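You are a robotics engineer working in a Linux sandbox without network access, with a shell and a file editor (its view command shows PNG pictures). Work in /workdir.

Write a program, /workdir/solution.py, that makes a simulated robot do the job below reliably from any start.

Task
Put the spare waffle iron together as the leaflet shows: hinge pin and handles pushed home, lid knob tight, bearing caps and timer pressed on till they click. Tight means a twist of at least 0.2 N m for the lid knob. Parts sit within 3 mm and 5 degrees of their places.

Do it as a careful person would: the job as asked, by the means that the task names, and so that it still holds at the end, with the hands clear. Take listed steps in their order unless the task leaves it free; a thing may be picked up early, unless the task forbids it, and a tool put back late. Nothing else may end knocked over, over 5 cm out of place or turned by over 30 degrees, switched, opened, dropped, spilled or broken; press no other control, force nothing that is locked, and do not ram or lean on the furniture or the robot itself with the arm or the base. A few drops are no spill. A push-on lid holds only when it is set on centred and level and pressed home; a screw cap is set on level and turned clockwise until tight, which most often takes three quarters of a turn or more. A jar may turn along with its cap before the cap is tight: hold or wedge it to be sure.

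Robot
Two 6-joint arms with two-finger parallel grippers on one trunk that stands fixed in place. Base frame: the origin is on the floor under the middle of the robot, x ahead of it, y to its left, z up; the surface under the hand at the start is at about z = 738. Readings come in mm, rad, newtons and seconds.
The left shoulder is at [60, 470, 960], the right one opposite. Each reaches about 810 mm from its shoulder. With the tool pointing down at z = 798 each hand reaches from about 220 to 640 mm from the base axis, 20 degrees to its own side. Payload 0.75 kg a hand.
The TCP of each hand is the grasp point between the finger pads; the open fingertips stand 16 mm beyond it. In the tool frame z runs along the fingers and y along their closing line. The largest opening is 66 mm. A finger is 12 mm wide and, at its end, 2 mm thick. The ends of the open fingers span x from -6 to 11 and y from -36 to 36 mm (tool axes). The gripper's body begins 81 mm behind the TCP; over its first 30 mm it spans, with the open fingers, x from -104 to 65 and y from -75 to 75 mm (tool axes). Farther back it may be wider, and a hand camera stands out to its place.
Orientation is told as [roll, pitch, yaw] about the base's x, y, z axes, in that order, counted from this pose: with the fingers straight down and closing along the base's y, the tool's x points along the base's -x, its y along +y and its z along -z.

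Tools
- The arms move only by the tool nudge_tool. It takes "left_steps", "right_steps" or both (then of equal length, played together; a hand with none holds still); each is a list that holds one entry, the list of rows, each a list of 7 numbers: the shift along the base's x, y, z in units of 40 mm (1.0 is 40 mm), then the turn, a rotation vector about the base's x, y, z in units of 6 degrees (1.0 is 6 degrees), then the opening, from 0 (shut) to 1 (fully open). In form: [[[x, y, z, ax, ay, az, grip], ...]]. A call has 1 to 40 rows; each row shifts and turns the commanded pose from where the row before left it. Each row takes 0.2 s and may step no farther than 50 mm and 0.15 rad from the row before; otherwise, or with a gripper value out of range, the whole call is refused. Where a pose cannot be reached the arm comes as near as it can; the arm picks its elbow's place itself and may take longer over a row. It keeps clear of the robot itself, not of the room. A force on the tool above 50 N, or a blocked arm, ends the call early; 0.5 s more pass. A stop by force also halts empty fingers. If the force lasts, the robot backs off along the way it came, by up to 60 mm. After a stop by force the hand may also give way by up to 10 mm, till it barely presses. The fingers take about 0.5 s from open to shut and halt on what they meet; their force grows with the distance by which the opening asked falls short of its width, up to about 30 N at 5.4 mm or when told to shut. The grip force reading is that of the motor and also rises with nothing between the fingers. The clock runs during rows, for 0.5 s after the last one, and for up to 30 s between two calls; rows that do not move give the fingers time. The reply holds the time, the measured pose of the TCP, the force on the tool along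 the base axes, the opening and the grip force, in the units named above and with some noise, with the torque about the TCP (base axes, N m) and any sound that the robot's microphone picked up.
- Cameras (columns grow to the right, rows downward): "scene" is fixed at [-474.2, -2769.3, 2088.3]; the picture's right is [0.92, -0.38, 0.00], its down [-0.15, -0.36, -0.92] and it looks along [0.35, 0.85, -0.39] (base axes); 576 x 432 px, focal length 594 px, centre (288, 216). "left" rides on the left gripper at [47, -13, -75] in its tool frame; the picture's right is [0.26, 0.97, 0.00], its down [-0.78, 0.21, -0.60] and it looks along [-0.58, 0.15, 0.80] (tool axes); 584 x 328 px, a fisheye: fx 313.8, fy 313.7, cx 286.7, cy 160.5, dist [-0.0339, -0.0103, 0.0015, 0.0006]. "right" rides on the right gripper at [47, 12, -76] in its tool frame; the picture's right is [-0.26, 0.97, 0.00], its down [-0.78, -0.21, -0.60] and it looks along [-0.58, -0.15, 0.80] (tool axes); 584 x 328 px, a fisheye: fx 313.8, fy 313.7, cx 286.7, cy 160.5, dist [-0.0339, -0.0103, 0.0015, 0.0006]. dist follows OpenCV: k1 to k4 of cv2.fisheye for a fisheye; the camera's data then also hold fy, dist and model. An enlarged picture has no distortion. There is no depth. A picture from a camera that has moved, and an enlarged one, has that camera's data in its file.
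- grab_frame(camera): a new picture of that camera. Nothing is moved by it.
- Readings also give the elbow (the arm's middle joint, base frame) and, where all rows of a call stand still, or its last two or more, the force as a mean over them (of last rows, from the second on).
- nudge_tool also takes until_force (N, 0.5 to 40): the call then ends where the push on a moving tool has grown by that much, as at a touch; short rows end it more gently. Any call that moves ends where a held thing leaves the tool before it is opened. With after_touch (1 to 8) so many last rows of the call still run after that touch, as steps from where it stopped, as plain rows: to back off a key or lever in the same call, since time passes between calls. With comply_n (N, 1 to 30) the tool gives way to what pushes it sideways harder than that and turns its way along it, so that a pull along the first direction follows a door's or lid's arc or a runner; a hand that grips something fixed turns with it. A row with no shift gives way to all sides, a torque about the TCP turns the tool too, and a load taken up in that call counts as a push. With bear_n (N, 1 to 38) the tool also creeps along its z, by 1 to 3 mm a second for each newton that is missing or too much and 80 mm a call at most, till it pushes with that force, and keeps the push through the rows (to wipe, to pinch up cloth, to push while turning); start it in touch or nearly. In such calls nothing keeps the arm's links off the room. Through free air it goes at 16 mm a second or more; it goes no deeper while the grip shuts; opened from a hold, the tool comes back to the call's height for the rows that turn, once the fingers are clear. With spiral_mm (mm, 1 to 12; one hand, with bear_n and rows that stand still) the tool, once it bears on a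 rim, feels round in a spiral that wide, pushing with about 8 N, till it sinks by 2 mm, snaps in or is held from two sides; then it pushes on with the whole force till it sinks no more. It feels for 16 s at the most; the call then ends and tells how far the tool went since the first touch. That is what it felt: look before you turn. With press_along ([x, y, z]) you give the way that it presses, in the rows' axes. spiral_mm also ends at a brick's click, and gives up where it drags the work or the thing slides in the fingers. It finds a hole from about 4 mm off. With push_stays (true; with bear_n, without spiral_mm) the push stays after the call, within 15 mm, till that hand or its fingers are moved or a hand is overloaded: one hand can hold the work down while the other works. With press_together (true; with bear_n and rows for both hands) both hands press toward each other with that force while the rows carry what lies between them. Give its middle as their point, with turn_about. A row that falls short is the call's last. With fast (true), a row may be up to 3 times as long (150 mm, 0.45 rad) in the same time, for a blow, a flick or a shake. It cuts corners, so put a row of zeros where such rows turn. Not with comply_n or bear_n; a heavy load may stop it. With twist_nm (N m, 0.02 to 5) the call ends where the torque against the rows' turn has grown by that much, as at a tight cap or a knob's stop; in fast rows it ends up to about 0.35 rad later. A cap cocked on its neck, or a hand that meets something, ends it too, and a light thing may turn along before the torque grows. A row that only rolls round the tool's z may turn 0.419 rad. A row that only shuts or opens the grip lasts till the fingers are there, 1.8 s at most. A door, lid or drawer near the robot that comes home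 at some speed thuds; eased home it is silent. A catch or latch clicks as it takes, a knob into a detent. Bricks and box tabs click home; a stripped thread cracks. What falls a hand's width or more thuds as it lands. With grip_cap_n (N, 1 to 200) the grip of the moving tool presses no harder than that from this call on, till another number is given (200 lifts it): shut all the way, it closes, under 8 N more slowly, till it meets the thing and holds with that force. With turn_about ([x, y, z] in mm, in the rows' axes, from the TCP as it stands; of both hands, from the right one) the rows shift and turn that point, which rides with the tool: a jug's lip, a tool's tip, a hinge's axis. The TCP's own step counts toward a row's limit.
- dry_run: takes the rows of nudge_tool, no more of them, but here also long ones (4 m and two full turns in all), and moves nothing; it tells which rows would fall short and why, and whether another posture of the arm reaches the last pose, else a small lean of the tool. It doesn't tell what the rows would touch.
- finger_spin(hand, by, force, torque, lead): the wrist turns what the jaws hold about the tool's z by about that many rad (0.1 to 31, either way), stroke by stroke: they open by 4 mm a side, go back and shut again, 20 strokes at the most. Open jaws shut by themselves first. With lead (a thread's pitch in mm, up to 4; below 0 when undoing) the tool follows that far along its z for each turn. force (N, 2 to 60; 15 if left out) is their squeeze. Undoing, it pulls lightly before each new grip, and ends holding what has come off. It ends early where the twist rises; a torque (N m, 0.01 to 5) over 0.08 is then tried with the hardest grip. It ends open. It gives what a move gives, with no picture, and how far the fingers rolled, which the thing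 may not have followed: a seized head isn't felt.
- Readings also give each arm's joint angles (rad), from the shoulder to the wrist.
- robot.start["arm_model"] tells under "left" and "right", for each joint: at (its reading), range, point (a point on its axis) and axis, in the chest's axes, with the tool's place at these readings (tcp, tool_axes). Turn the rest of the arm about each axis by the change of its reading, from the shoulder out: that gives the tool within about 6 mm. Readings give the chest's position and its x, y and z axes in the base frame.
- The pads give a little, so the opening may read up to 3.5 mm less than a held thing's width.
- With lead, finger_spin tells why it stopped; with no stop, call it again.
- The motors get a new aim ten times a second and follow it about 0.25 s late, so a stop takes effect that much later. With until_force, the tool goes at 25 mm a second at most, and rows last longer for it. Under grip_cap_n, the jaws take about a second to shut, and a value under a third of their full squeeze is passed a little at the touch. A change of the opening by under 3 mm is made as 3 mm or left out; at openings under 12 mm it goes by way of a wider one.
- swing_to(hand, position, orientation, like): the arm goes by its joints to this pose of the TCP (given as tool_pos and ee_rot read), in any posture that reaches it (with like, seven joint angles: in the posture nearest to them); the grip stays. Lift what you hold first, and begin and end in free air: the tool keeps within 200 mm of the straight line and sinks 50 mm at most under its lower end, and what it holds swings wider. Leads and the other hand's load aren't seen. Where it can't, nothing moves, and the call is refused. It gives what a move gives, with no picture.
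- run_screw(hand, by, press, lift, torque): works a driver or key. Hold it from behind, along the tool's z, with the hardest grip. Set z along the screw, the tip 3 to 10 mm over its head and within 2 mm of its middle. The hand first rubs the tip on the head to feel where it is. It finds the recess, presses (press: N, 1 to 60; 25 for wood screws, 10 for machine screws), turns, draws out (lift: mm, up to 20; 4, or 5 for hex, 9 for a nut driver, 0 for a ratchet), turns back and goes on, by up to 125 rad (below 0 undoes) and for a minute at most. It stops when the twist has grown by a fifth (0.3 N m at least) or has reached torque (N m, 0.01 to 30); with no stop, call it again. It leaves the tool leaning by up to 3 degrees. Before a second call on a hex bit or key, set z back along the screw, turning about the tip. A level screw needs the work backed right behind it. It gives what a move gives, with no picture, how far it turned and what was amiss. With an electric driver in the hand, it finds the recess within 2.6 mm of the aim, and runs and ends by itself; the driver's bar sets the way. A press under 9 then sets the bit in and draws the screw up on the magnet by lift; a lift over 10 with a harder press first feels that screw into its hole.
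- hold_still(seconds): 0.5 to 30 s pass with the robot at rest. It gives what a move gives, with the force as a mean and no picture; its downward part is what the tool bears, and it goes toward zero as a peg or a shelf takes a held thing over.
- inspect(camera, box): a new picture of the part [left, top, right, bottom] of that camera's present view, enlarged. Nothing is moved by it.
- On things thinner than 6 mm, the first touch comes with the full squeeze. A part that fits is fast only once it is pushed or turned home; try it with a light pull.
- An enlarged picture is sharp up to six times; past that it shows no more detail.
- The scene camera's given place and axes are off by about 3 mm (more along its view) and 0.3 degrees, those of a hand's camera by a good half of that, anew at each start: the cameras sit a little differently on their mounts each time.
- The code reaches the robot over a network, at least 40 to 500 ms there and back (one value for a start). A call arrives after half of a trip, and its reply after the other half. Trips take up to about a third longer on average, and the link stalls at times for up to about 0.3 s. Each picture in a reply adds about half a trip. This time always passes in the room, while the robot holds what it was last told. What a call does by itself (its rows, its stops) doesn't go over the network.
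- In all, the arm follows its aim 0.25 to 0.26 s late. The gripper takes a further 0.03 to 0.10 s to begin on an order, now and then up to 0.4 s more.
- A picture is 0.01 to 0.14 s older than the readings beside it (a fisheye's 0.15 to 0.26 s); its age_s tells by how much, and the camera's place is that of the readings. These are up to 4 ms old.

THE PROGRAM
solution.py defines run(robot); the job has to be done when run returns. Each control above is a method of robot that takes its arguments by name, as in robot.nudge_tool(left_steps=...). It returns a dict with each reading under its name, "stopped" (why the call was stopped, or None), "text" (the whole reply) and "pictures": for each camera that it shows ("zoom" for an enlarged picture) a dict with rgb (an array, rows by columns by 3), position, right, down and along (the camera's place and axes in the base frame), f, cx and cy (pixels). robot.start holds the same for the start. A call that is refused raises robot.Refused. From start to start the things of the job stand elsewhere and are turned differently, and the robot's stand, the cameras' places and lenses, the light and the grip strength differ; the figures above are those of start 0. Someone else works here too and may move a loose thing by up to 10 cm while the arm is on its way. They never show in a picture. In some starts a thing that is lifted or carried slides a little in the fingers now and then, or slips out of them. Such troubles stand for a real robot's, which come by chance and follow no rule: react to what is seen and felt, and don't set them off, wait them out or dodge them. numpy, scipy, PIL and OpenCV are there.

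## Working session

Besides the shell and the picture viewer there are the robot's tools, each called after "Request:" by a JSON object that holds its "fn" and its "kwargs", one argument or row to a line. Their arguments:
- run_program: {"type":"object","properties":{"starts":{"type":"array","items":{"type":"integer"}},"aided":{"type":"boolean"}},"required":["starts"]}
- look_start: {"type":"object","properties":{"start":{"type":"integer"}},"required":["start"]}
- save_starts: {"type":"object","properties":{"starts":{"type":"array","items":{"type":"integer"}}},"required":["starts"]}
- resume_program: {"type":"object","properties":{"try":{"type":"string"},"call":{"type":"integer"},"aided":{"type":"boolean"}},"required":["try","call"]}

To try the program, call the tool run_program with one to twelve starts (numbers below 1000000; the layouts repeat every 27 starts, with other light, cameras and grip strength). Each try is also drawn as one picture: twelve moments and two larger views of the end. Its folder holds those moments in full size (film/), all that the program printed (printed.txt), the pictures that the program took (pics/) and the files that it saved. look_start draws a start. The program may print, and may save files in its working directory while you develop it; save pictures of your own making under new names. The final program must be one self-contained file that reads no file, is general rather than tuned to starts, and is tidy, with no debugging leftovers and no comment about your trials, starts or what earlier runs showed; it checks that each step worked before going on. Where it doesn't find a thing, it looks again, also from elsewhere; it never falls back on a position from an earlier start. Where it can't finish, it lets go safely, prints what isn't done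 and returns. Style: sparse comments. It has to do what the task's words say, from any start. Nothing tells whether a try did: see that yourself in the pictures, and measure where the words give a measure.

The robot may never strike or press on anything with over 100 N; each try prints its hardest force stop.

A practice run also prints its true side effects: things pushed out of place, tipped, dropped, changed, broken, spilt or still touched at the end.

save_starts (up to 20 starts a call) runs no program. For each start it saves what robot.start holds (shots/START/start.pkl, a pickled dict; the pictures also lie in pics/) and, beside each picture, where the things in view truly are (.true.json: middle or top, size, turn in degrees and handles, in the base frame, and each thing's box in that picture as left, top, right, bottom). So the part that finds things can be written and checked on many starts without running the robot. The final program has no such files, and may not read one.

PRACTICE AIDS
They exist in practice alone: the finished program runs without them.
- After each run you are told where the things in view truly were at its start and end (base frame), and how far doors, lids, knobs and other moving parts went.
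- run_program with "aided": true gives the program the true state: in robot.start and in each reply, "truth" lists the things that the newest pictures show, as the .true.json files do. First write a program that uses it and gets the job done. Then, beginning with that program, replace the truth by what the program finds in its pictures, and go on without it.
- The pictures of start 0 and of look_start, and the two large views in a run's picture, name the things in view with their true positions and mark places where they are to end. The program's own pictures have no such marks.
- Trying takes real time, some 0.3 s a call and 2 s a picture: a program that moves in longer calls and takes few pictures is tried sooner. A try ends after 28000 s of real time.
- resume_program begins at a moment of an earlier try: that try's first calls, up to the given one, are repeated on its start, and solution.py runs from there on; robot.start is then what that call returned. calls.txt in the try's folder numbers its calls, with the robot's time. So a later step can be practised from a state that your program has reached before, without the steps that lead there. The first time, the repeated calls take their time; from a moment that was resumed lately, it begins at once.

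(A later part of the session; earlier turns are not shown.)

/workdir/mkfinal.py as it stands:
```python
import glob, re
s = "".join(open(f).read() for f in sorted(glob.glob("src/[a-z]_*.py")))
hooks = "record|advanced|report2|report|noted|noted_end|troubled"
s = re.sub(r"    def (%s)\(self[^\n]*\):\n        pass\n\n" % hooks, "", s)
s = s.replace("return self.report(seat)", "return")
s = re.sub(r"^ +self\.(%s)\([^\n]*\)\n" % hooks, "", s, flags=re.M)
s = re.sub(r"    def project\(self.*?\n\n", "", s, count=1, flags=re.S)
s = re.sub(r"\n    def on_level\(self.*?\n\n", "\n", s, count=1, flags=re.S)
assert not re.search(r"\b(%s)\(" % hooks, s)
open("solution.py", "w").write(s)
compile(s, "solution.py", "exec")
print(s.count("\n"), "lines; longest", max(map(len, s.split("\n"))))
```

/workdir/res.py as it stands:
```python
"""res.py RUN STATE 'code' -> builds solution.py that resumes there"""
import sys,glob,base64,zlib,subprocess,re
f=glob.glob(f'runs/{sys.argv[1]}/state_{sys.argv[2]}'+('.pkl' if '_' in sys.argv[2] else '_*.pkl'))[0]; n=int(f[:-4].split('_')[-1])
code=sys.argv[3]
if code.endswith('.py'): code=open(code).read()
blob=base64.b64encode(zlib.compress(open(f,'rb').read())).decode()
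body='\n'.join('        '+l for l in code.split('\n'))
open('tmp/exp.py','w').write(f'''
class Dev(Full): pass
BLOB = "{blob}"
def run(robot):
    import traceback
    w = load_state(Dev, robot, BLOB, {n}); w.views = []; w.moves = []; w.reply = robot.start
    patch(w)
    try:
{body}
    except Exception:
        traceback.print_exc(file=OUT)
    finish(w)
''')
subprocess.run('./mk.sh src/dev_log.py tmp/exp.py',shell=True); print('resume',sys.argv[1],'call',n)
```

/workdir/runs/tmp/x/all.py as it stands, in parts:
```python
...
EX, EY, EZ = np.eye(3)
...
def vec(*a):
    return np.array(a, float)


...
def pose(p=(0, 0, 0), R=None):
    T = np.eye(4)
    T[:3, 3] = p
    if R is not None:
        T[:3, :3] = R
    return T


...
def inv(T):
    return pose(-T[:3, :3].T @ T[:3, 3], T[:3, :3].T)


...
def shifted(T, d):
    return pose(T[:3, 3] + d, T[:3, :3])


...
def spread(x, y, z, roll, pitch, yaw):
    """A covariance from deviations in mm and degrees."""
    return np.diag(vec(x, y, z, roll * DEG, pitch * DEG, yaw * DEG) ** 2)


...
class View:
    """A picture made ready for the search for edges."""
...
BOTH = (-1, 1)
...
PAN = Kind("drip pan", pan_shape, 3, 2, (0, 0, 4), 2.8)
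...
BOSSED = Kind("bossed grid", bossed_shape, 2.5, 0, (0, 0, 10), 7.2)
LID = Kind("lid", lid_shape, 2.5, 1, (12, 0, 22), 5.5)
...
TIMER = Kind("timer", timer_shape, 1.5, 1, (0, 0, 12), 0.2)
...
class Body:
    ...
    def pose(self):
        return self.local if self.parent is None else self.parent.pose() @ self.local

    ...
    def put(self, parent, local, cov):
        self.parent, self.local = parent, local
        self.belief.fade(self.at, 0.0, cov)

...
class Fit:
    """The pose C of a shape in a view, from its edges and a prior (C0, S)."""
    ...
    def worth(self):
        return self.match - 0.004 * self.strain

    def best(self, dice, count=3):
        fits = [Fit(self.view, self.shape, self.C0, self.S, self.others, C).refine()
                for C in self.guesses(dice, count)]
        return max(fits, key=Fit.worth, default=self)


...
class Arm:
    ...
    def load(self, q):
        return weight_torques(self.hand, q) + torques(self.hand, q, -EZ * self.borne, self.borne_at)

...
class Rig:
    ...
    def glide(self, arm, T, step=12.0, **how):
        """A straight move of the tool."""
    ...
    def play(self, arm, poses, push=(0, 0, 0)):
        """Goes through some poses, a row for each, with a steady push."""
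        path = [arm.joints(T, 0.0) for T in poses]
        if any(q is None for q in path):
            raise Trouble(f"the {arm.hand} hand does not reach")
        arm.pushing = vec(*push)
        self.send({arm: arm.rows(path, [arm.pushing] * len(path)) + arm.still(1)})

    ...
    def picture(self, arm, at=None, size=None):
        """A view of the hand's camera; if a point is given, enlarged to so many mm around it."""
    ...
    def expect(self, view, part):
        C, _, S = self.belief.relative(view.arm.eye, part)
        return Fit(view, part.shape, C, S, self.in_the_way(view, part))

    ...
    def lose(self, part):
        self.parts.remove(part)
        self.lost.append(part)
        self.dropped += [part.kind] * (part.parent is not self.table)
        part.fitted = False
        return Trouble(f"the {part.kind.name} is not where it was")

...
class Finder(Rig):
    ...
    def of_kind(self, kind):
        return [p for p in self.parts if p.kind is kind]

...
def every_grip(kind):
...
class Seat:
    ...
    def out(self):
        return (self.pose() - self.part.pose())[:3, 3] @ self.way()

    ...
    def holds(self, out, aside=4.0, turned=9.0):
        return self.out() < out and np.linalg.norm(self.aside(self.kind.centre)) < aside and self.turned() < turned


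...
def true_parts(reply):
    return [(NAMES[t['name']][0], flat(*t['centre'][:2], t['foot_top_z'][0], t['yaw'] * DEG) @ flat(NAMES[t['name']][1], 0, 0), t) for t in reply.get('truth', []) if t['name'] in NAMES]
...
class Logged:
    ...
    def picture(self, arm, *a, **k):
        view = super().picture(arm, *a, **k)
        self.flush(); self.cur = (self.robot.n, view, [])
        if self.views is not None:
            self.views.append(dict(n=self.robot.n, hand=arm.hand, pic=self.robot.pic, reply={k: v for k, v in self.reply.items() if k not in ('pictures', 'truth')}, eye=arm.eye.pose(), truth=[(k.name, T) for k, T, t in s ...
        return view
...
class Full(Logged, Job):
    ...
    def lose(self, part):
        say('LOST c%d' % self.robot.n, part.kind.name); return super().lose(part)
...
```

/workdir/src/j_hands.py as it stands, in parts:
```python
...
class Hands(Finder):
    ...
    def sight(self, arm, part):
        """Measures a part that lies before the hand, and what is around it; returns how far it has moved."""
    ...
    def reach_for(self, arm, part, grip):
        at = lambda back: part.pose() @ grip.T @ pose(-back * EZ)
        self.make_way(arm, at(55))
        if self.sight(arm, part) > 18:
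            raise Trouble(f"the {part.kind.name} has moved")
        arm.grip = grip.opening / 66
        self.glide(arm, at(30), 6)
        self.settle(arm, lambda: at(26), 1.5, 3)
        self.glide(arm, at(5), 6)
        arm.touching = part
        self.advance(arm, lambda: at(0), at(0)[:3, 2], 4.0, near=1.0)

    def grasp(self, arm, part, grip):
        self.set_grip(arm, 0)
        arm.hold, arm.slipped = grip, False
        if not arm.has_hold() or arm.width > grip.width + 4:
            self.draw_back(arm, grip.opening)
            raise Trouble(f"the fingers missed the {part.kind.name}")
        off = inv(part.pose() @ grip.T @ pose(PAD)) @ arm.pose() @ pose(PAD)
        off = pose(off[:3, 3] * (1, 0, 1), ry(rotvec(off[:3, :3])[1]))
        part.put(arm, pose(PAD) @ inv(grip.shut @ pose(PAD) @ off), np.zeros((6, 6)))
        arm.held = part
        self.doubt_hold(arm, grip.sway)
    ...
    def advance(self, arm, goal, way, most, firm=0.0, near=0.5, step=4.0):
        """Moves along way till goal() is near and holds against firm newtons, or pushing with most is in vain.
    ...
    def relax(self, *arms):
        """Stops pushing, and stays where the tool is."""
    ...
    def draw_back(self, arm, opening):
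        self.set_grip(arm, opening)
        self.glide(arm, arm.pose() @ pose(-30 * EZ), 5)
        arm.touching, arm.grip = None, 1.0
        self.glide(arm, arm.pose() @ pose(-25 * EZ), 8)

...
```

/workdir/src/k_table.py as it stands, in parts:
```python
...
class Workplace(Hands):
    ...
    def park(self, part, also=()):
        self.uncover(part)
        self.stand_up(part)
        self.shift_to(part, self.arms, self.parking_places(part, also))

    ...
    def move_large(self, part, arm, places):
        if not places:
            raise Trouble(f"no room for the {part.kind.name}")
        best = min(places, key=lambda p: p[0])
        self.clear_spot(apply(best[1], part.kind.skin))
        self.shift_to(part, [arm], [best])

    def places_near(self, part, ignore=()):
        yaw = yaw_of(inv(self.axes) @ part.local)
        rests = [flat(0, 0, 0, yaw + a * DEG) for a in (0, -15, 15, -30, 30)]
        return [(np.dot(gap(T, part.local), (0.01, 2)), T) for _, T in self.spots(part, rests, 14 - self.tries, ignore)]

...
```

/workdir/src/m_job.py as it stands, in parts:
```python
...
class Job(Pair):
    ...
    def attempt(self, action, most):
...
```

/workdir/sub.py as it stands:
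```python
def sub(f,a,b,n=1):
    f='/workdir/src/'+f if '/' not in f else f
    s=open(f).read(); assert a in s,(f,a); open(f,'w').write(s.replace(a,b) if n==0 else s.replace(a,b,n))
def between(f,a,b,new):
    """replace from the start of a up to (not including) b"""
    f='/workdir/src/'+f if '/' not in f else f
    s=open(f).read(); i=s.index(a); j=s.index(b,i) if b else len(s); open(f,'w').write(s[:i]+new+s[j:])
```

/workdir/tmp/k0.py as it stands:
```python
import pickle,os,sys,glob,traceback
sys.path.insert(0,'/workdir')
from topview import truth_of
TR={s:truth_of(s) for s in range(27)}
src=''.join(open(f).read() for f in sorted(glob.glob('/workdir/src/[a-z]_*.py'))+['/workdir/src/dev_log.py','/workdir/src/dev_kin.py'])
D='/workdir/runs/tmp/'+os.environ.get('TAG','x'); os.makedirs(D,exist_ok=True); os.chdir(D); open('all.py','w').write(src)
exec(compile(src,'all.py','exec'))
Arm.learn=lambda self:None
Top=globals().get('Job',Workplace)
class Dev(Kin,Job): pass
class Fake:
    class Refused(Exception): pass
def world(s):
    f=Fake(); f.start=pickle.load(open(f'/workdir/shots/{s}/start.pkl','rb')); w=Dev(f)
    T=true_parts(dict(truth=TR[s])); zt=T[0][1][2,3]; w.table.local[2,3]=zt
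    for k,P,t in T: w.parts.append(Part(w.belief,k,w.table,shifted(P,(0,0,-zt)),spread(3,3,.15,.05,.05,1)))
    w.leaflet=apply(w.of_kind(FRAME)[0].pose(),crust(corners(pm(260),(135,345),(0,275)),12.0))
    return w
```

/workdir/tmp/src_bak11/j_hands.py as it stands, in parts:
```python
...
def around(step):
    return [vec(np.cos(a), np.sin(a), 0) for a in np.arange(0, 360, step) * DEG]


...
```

```bash
cd /workdir && grep -n "def release\b\|def release(" -A10 src/l_fit.py | cut -d- -f2-; grep -n "def insist" -A10 src/*.py | cut -d- -f3-;  grep -n "def picture(" -A32 src/h_world.py | cut -d- -f2-; grep -n "^class View" -A16 src/c_edge.py | cut -d- -f2-; ls -t tmp/*.py | head -8; cat $(grep -l "View(" $(ls -t tmp/*.py | grep -v final_) | head -1) | head -40; grep -n "fitted" src/m_job.py | head -20
```

```text
211:    def release(self, arm, seat):
        out = 0 if seat.local_way[2] else seat.out()
        aside = seat.aside() @ seat.base.pose()[:3, :3] * (arm.touching is None)
        local = shifted(seat.local, aside - out * seat.local_way)
        seat.part.fitted = True
        self.let_go(arm, seat.base, local, spread(*1.5 + 2 * np.abs(seat.local_way), 2, 2, 2))
        self.review(seat)

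    def install(self, seat, arms, go_in, grips=None):
        """Fetches the part, brings it in by go_in(arm) and lets go of it."""
        if seat.part.fitted:
src/m_job.py:41:    def insist(self, seat, *limits):
        if not self.sits(seat, *limits):
            seat.part.fitted = False
            raise Trouble(f"the {seat.kind.name} does not sit in its place")

    def fit_pan(self, seat):
        """The pan may come to lie on the fence, so it is measured afresh from above, where all of its rim shows."""
        self.rest(self.left)
        self.lay_on(seat, [self.right], 1.2)
        self.look_over(self.right, seat.part)
        seat.part.put(seat.base, seat.local, spread(4, 4, 0.2, 0.1, 0.1, 2))
281:    def picture(self, arm, at=None, size=None):
        """A view of the hand's camera; if a point is given, enlarged to so many mm around it."""
        limit, half = vec(*arm.lens.rgb.shape[1::-1]), np.inf
        if at is not None:
            P = apply(inv(arm.eye.pose()), at)
            half = max(size / 2 * arm.lens.f[0] / np.linalg.norm(P), 45)
        if half > 0.7 * limit[1]:
            pic = self.robot.grab_frame(camera=arm.hand)["pictures"][arm.hand]
        else:
            half = min(half, limit[1] / 2)
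            middle = np.clip(arm.lens.pixels(P), half, limit - half)
            box = np.r_[middle - half, middle + half].astype(int).tolist()
            pic = self.robot.inspect(camera=arm.hand, box=box)["pictures"]["zoom"]
        view = View(pic)
        view.arm = arm
        arm.mask(view)
        return view

    def pictures(self, arms, at, size):
        """Views of a point by those hands that have it before their cameras."""
        for arm in arms:
            P = apply(inv(arm.eye.pose()), at)
            off = np.abs(arm.lens.pixels(P) - arm.lens.c) - 0.3 * size * arm.lens.f[0] / np.linalg.norm(P)
            if np.all(off < arm.lens.c) and np.linalg.norm(P) < 700:
                yield self.picture(arm, at, size)

    def in_the_way(self, view, part):
        back, other = inv(view.arm.eye.pose()), self.other(view.arm)
        sight = unit(apply(back, part.centre()))
        near = [(p.shape, back @ p.pose()) for p in self.parts if p is not part and np.linalg.norm(
            np.cross(sight, apply(back, p.centre()))) < p.shape.size + part.shape.size]
        return near + [(hand_shape(other.width), back @ other.pose())]

8:class View:
    """A picture made ready for the search for edges."""

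    def __init__(self, pic):
        self.cam = Camera(pic)
        self.rgb = self.cam.rgb
        self.size = vec(*self.rgb.shape[1::-1])
        self.img = cv2.GaussianBlur(((self.rgb.astype(np.float32) + 6) / 256) ** 0.8 * 256, (0, 0), 0.8)
        self.free = np.ones(self.rgb.shape[:2], bool)
        grey = self.img.mean(2)
        grain = np.abs(cv2.Laplacian(grey, -1))[self.rgb.max(2) < 250]
        self.floor = max(0.5, 0.9 * float(np.median(grain))) if grain.size else 0.5
        self.glare = cv2.erode(self.rgb.min(2), np.ones((5, 5))) > 243
        self.maps = {}

    def inside(self, uv):
        ok = ((uv > 2) & (uv < self.size - 3)).all(-1)
tmp/final_075.py
tmp/exp.py
tmp/r1.py
tmp/p.py
tmp/c10.py
tmp/c9.py
tmp/pl.py
tmp/mont.py
exec(open('/workdir/tmp/k0.py').read())
import json
dice=np.random.RandomState(0)
for S in (210,201,202,203,204,206,207,209):
    T0=[P for k,P,t in true_parts(dict(truth=TR[S%27])) if k is EARED][0]
    n=0
    for f in sorted(glob.glob(f'/workdir/runs/069_start{S}/pics/*_left.json'),key=lambda f:int(f.split('/')[-1].split('_')[0])):
        j=json.load(open(f))
        if np.linalg.norm(np.array(j['position'])-T0[:3,3])>235 or int(f.split('/')[-1].split('_')[0])<650: continue
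        j['rgb']=cv2.imread(f[:-4]+'png')[:,:,::-1].copy(); v=View(j); v.free=v.rgb.max(2)>0
        C=inv(v.cam.T)@T0
        fit=Fit(v,EARED.shape,C,spread(14,14,8,3,3,4)).best(dice,6)
        fs=[Fit(v,EARED.shape,fit.C@flat(0,0,0,a*DEG),spread(1,1,1,0.3,0.3,4)).best(dice,1) for a in range(0,180,10)]
        print(S,f[-13:-5],'m%.2f'%fit.match,' '.join('%2d'%(100*x.worth()) for x in fs)); print(' '*18,' '.join('%2d'%(100*by_pieces(x,EARED)[1][3]) for x in fs))
        n+=1
        if n>(S==210): break
43:            seat.part.fitted = False
64:        if not seat.part.fitted:
97:        if not part.fitted:
160:        part.fitted, arm.borne, arm.borne_at = False, part.kind.weight, PAD
279:        if not seat.part.fitted:
336:                if self.tries and self.frame.fitted:
351:        if seat.part is None or not seat.part.fitted:
353:            loose = [p for p in self.of_kind(seat.kind) if not p.fitted]
374:        if seat.part.fitted:
378:        if not (seat.part.fitted and seat.holds(1.3, 3, 4)):
382:        if not seat.part.fitted:
387:        self.frame.fitted = True
```

```bash
cd /workdir && cat > tmp/c11.py <<'E'
exec(open('/workdir/tmp/k0.py').read())
import json
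dice=np.random.RandomState(0)
def V(n):
    f=f'/workdir/runs/075_start219/pics/{n}_right.json'; j=json.load(open(f)); j['rgb']=cv2.imread(f[:-4]+'png')[:,:,::-1].copy(); return View(j)
T0=[P for k,P,t in true_parts(dict(truth=TR[219%27])) if k is TIMER][0]
v=V(222)
fit=max((Fit(v,TIMER.shape,inv(v.cam.T)@shifted(T0,dice.randn(3)*(6,6,8)+(0,0,10)),spread(6,6,6,3,3,4)).best(dice,6) for _ in range(12)),key=Fit.worth)
print('held',fit.worth(),fit.C[:3,3].round(1), sorted({g.width for g in every_grip(TIMER)}))
y=vec(0.97,-0.21,-0.15)
for n in (237,161,186,211,214):
    v=V(n)
    print(n,[(s,round(Fit(v,TIMER.shape,shifted(fit.C,s*y),spread(2,2,2,3,3,3)).best(dice).worth(),2)) for s in (-18,10,14,16,18,20,22)])
v=V(237); f=Fit(v,TIMER.shape,shifted(fit.C,16*y),spread(4,4,4,3,3,3)).best(dice,6); print(f.worth(),(f.C-fit.C)[:3,3].round(1))
z=vec(0,-0.6,0.8)
print('table',[round(Fit(v,TIMER.shape,shifted(fit.C,55*z),spread(k,k,0.5,0.3,0.3,k)).best(dice).worth(),2) for k in (3,8,20)])
E
python tmp/c11.py; sed -n 60,71p src/m_job.py; sed -n 155,175p src/m_job.py; sed -n 277,289p src/m_job.py; sed -n 219,228p src/l_fit.py
```

```text
held 0.7454482609360764 [ -0.3 -17.1 102.4] [36, 48]
237 [(-18, np.float64(0.31)), (10, np.float64(0.77)), (14, np.float64(0.79)), (16, np.float64(0.79)), (18, np.float64(0.79)), (20, np.float64(0.77)), (22, np.float64(0.74))]
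161 [(-18, np.float64(0.15)), (10, np.float64(0.17)), (14, np.float64(0.19)), (16, np.float64(0.14)), (18, np.float64(0.1)), (20, np.float64(0.14)), (22, np.float64(0.13))]
186 [(-18, np.float64(0.2)), (10, np.float64(0.14)), (14, np.float64(0.13)), (16, np.float64(0.13)), (18, np.float64(0.19)), (20, np.float64(0.18)), (22, np.float64(0.17))]
211 [(-18, np.float64(0.24)), (10, np.float64(0.26)), (14, np.float64(0.24)), (16, np.float64(0.27)), (18, np.float64(0.27)), (20, np.float64(0.26)), (22, np.float64(0.26))]
214 [(-18, np.float64(0.24)), (10, np.float64(0.22)), (14, np.float64(0.24)), (16, np.float64(0.26)), (18, np.float64(0.24)), (20, np.float64(0.2)), (22, np.float64(0.18))]
0.7953106059900261 [14.5 -2.4 -3.7]
table [np.float64(0.44), np.float64(0.57), np.float64(0.59)]
        self.plug_in(seat, self.arms[::-1])
        self.insist(seat, 2.5)

    def fit_housing(self, seat):
        if not seat.part.fitted:
            self.stage_housing(seat)
            self.bring_by_both(seat, self.left)
            self.release_by_both(seat.part, seat.base, seat.local)
        self.review(seat)
        self.insist(seat, 2.5)

    def fit_clip(self, seat):
        """Slides a part that lies loose on its seat to the middle of it."""
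        part = seat.part
        _, grip = self.handiest([arm], part, every_grip(part.kind))
        self.reach_for(arm, part, grip)
        self.grasp(arm, part, grip)
        part.fitted, arm.borne, arm.borne_at = False, part.kind.weight, PAD
        try:
            self.watch(self.other(arm), seat.spot())
            self.true_up(arm, seat, within)
        finally:
            self.release(arm, seat)

    def fit_bossed(self, seat):
        if seat.part.parent is self.table and seat.part.centre()[1] > 0:
            self.reach_across(self.left, seat)
        else:
            self.lay_on(seat, [self.right], 1.0)
        for within in (1.0, 1.6):
            if not seat.holds(1.8, within, 2.5):
                self.nudge(self.right, seat, 0.9)
        self.insist(seat, 1.8, 2.5, 2.5)

    def fit_knob(self, seat):
        if not seat.part.fitted:
            stud = apply(inv(self.lid.pose()), self.of_kind(BOSSED)[0].pose()[:3, 3])
            seat.local = flat(*np.clip(stud[:2], -0.8, 0.8), 35)
            self.plug_in(seat, [self.right], spin_grips())
            self.insist(seat, 9)
        if not self.turn_knob(seat, [1] * 9):
            raise Trouble("the lid knob does not get tight")
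        if not seat.holds(2.0):
            self.turn_knob(seat, [-1] * 3)
            raise Trouble("the lid knob binds before it is down")

    def install(self, seat, arms, go_in, grips=None):
        """Fetches the part, brings it in by go_in(arm) and lets go of it."""
        if seat.part.fitted:
            return self.review(seat)
        arm = self.fetch(seat, arms, grips)
        try:
            for _ in range(3):
                self.line_up(arm, seat)
                if go_in(arm):
                    return self.release(arm, seat)
```

```bash
cd /workdir && cat > tmp/p.py <<'E'
from sub import *
sub('j_hands.py','''        try:
            self.sight(arm, part)
        except Trouble:
            self.shed(arm, part, held)
            raise

    def shed(self, arm, part, held):
        """Strips off a part that has come along on a finger, by setting it down again and moving on past it."""
        view, opened = self.picture(arm), (arm.width - arm.hold.width) / 2 * EY
        fit = max((Fit(view, part.shape, inv(arm.eye.local) @ shifted(held, k * opened), spread(2, 2, 2, 3, 3, 3))
                   .best(self.belief.dice) for k in BOTH), key=Fit.worth)
        if fit.worth() > 0.55:
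            T = shifted(arm.pose(), (part.pose() - arm.eye.pose() @ fit.C)[:3, 3])
            self.glide(arm, shifted(T, 6 * EZ), 6)
            arm.touching = self.table
            self.advance(arm, lambda: shifted(T, -14 * EZ), -EZ, 6.0)
            self.relax(arm)
            self.draw_back(arm, 66)
''','''        if self.shed(arm, part, held):
            raise self.lose(part)
        self.sight(arm, part)

    def shed(self, arm, part, held):
        """Strips off a part that has come along on a finger, by setting it down again and moving on past it."""
        for count in range(3):
            view, opened = self.picture(arm), (arm.width - arm.hold.width) / 2 * EY
            fit = max((Fit(view, part.shape, inv(arm.eye.local) @ shifted(held, k * opened), spread(2, 2, 2, 3, 3, 3))
                       .best(self.belief.dice) for k in BOTH), key=Fit.worth)
            if fit.worth() < max(0.55, self.expect(view, part).best(self.belief.dice).worth() + 0.1):
                return count > 0
            T = shifted(arm.pose(), (part.pose() - arm.eye.pose() @ fit.C)[:3, 3])
            self.glide(arm, shifted(T, 6 * EZ), 6)
            arm.touching = self.table
            self.advance(arm, lambda: shifted(T, -14 * EZ), -EZ, 6.0 + 4 * count)
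            if count:
                self.play(arm, [shifted(arm.pose(), 5 * u) for u in around(30)], -6 * EZ)
            self.relax(arm)
            self.draw_back(arm, 66)
        return True
''')
sub('m_job.py','''        part = seat.part
        if self.tries and part.kind in (PAN, BOSSED, LID) and part.parent is self.table:
''','''        part = seat.part
        if part.parent is self.table and seat.out() > -8 and seat.holds(8, 6, 6):
            part.put(seat.base, seat.local, spread(2, 2, 2, 2, 1, 1))
            part.fitted = True
        if self.tries and part.kind in (PAN, BOSSED, LID) and part.parent is self.table:
''')
E
PYTHONPATH=. python tmp/p.py && grep -n "def around" -A4 src/*.py | cut -c1-160; grep -n "def worth" -A8 src/*.py | cut -c1-160; grep -n "set_down(" src/*.py | cut -c1-140; sed -n 47,58p src/m_job.py; grep -n "def lay_on" -A22 src/*.py | cut -d- -f3-
cat > tmp/r1.py <<'E'
w.tries=0
p=w.of_kind(TIMER)[0]
Job.attempt(w, lambda: w.park(p), 1)
print('parked', p in w.parts)
Job.attempt(w, lambda: w.move_large(w.lid, w.right, w.places_near(w.lid)), 1)
print('lid', w.lid in w.parts)
Job.attempt(w, lambda: w.move_large(w.housing, w.left, w.places_near(w.housing)), 1)
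print('housing', w.housing in w.parts)
E
python res.py 071_start200 drag tmp/r1.py
```

```text
src/b_shape.py:52:def around(step):
src/b_shape.py-53-    return [vec(np.cos(a), np.sin(a), 0) for a in np.arange(0, 360, step) * DEG]
src/b_shape.py-54-
src/b_shape.py-55-
src/b_shape.py-56-class Shape:
src/e_belief.py:165:    def worth(self):
src/e_belief.py-166-        return self.match - 0.004 * self.strain
src/e_belief.py-167-
src/e_belief.py-168-    def best(self, dice, count=3):
src/e_belief.py-169-        fits = [Fit(self.view, self.shape, self.C0, self.S, self.others, C).refine()
src/e_belief.py-170-                for C in self.guesses(dice, count)]
src/e_belief.py-171-        return max(fits, key=Fit.worth, default=self)
src/j_hands.py:334:    def set_down(self, arm, local):
src/k_table.py:154:        self.set_down(arm, inv(self.table.pose()) @ place)
src/k_table.py:202:        self.set_down(plan[1], inv(self.table.pose()) @ plan[3])
src/k_table.py:239:                return self.set_down(arm, places[min(10 * k * k - 10 * k, len(places) - 1)])
        """The pan may come to lie on the fence, so it is measured afresh from above, where all of its rim shows."""
        self.rest(self.left)
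        self.lay_on(seat, [self.right], 1.2)
        self.look_over(self.right, seat.part)
        seat.part.put(seat.base, seat.local, spread(4, 4, 0.2, 0.1, 0.1, 2))
        view = self.picture(self.right, seat.part.centre(), PAN.field)
        if not (self.measure_work(view, seat.part) and self.measure(view, seat.part)):
            raise self.lose(seat.part)
        seat.part.loosen(spread(0.7, 0.7, 1.5, 0.7, 0.7, 0.3))
        self.review(seat)
        self.insist(seat, 1.5, 2.5 + 0.15 * self.tries, 1.8)

src/m_job.py:34:    def lay_on(self, seat, arms, within):
        def go_in(arm):
            self.advance(arm, lambda: seat.tool(), -EZ, 5.0, 2.0, step=3.0)
            self.true_up(arm, seat, within)
            return seat.out() < 4
        self.install(seat, arms, go_in)

    def insist(self, seat, *limits):
        if not self.sits(seat, *limits):
            seat.part.fitted = False
            raise Trouble(f"the {seat.kind.name} does not sit in its place")

    def fit_pan(self, seat):
        """The pan may come to lie on the fence, so it is measured afresh from above, where all of its rim shows."""
        self.rest(self.left)
        self.lay_on(seat, [self.right], 1.2)
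        self.look_over(self.right, seat.part)
        seat.part.put(seat.base, seat.local, spread(4, 4, 0.2, 0.1, 0.1, 2))
        view = self.picture(self.right, seat.part.centre(), PAN.field)
        if not (self.measure_work(view, seat.part) and self.measure(view, seat.part)):
            raise self.lose(seat.part)
        seat.part.loosen(spread(0.7, 0.7, 1.5, 0.7, 0.7, 0.3))
        self.review(seat)
3979 solution.py
resume 071_start200 call 330
```

Request:
{"fn": "resume_program", "kwargs": {
  "try": "071_start200",
  "call": 330,
  "aided": true
}}

```text
start 200: the program ran to its end; ended at 892 s after 71 calls; force stops 0; side effects: none; picture: runs/076_start200/film.png
truly, at the start (base frame, mm): waffle iron frame middle [592.0, -108.0, 789.0], turned -97.0 degrees; drip pan middle [651.0, -575.0, 753.0], turned -82.0 degrees; bearing block middle [302.0, -20.0, 757.0], turned 62.0 degrees; bearing block middle [358.0, 30.0, 757.0], turned -86.0 degrees; iron housing middle [389.0, 272.0, 761.0], turned -95.0 degrees; eared waffle grid middle [658.0, 193.0, 749.0], turned -97.0 degrees; bossed waffle grid middle [679.0, 437.0, 766.0], turned 131.0 degrees; iron lid middle [333.0, -493.0, 760.0], turned -99.0 degrees; hinge pin middle [556.0, -382.0, 747.0], turned -90.0 degrees; iron handle middle [425.0, -146.0, 747.0], turned -123.0 degrees; iron handle middle [441.0, 6.0, 747.0], turned 128.0 degrees; bearing cap middle [352.0, -181.0, 755.0], turned -166.0 degrees; bearing cap middle [284.0, -104.0, 755.0], turned 87.0 degrees; lid knob middle [434.0, -250.0, 747.0], turned -80.0 degrees; clip-on timer middle [367.0, -246.0, 747.0], turned -11.0 degrees
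truly, at the end (base frame, mm): waffle iron frame middle [592.0, -108.0, 789.0], turned -97.0 degrees; drip pan middle [651.0, -575.0, 753.0], turned -82.0 degrees; bearing block middle [399.0, 160.0, 757.0], turned 52.0 degrees; bearing block middle [427.0, -649.0, 757.0], turned -127.0 degrees; iron housing middle [416.0, 267.0, 761.0], turned -136.0 degrees; eared waffle grid middle [658.0, 193.0, 749.0], turned -97.0 degrees; bossed waffle grid middle [679.0, 437.0, 766.0], turned 131.0 degrees; iron lid middle [330.0, -517.0, 760.0], turned -98.0 degrees; hinge pin middle [556.0, -382.0, 747.0], turned -90.0 degrees; iron handle middle [501.0, -437.0, 747.0], turned 173.0 degrees; iron handle middle [528.0, -320.0, 747.0], turned 21.0 degrees; bearing cap middle [450.0, -359.0, 755.0], turned -157.0 degrees; bearing cap middle [391.0, -594.0, 755.0], turned -67.0 degrees; lid knob middle [490.0, -535.0, 747.0], turned -128.0 degrees; clip-on timer middle [497.0, -637.0, 747.0], turned -67.0 degrees
parked True
lid True
housing True
```

```bash
cd /workdir && grep -n "^class Fit:" -A10 src/e_belief.py | cut -c1-150; python mkfinal.py && python -c "import ast;ast.parse(open('solution.py').read())" && grep -nE "truth|open\(|pickle|imwrite|\.save" solution.py; cp solution.py tmp/final_077.py; rm -rf tmp/src_bak19; cp -r src tmp/src_bak19; diff tmp/final_075.py solution.py | grep -c '^[<>]'; grep -nE "def (noted|troubled|advanced|record|report|noted_end)" solution.py
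```

```text
80:class Fit:
81-    """The pose C of a shape in a view, from its edges and a prior (C0, S)."""
82-
83-    def __init__(self, view, shape, C0, S, others=(), start=None):
84-        self.view, self.shape, self.C0, self.S, self.others = view, shape, C0, S, others
85-        self.C = C0 if start is None else start
86-        self.H = np.zeros((6, 6))
87-        self.match = self.shown = self.strain = 0.0
88-
89-    def trace(self, most=400):
90-        return Trace(self.view, self.shape, self.C, self.others, most)
3731 lines; longest 120
26
```

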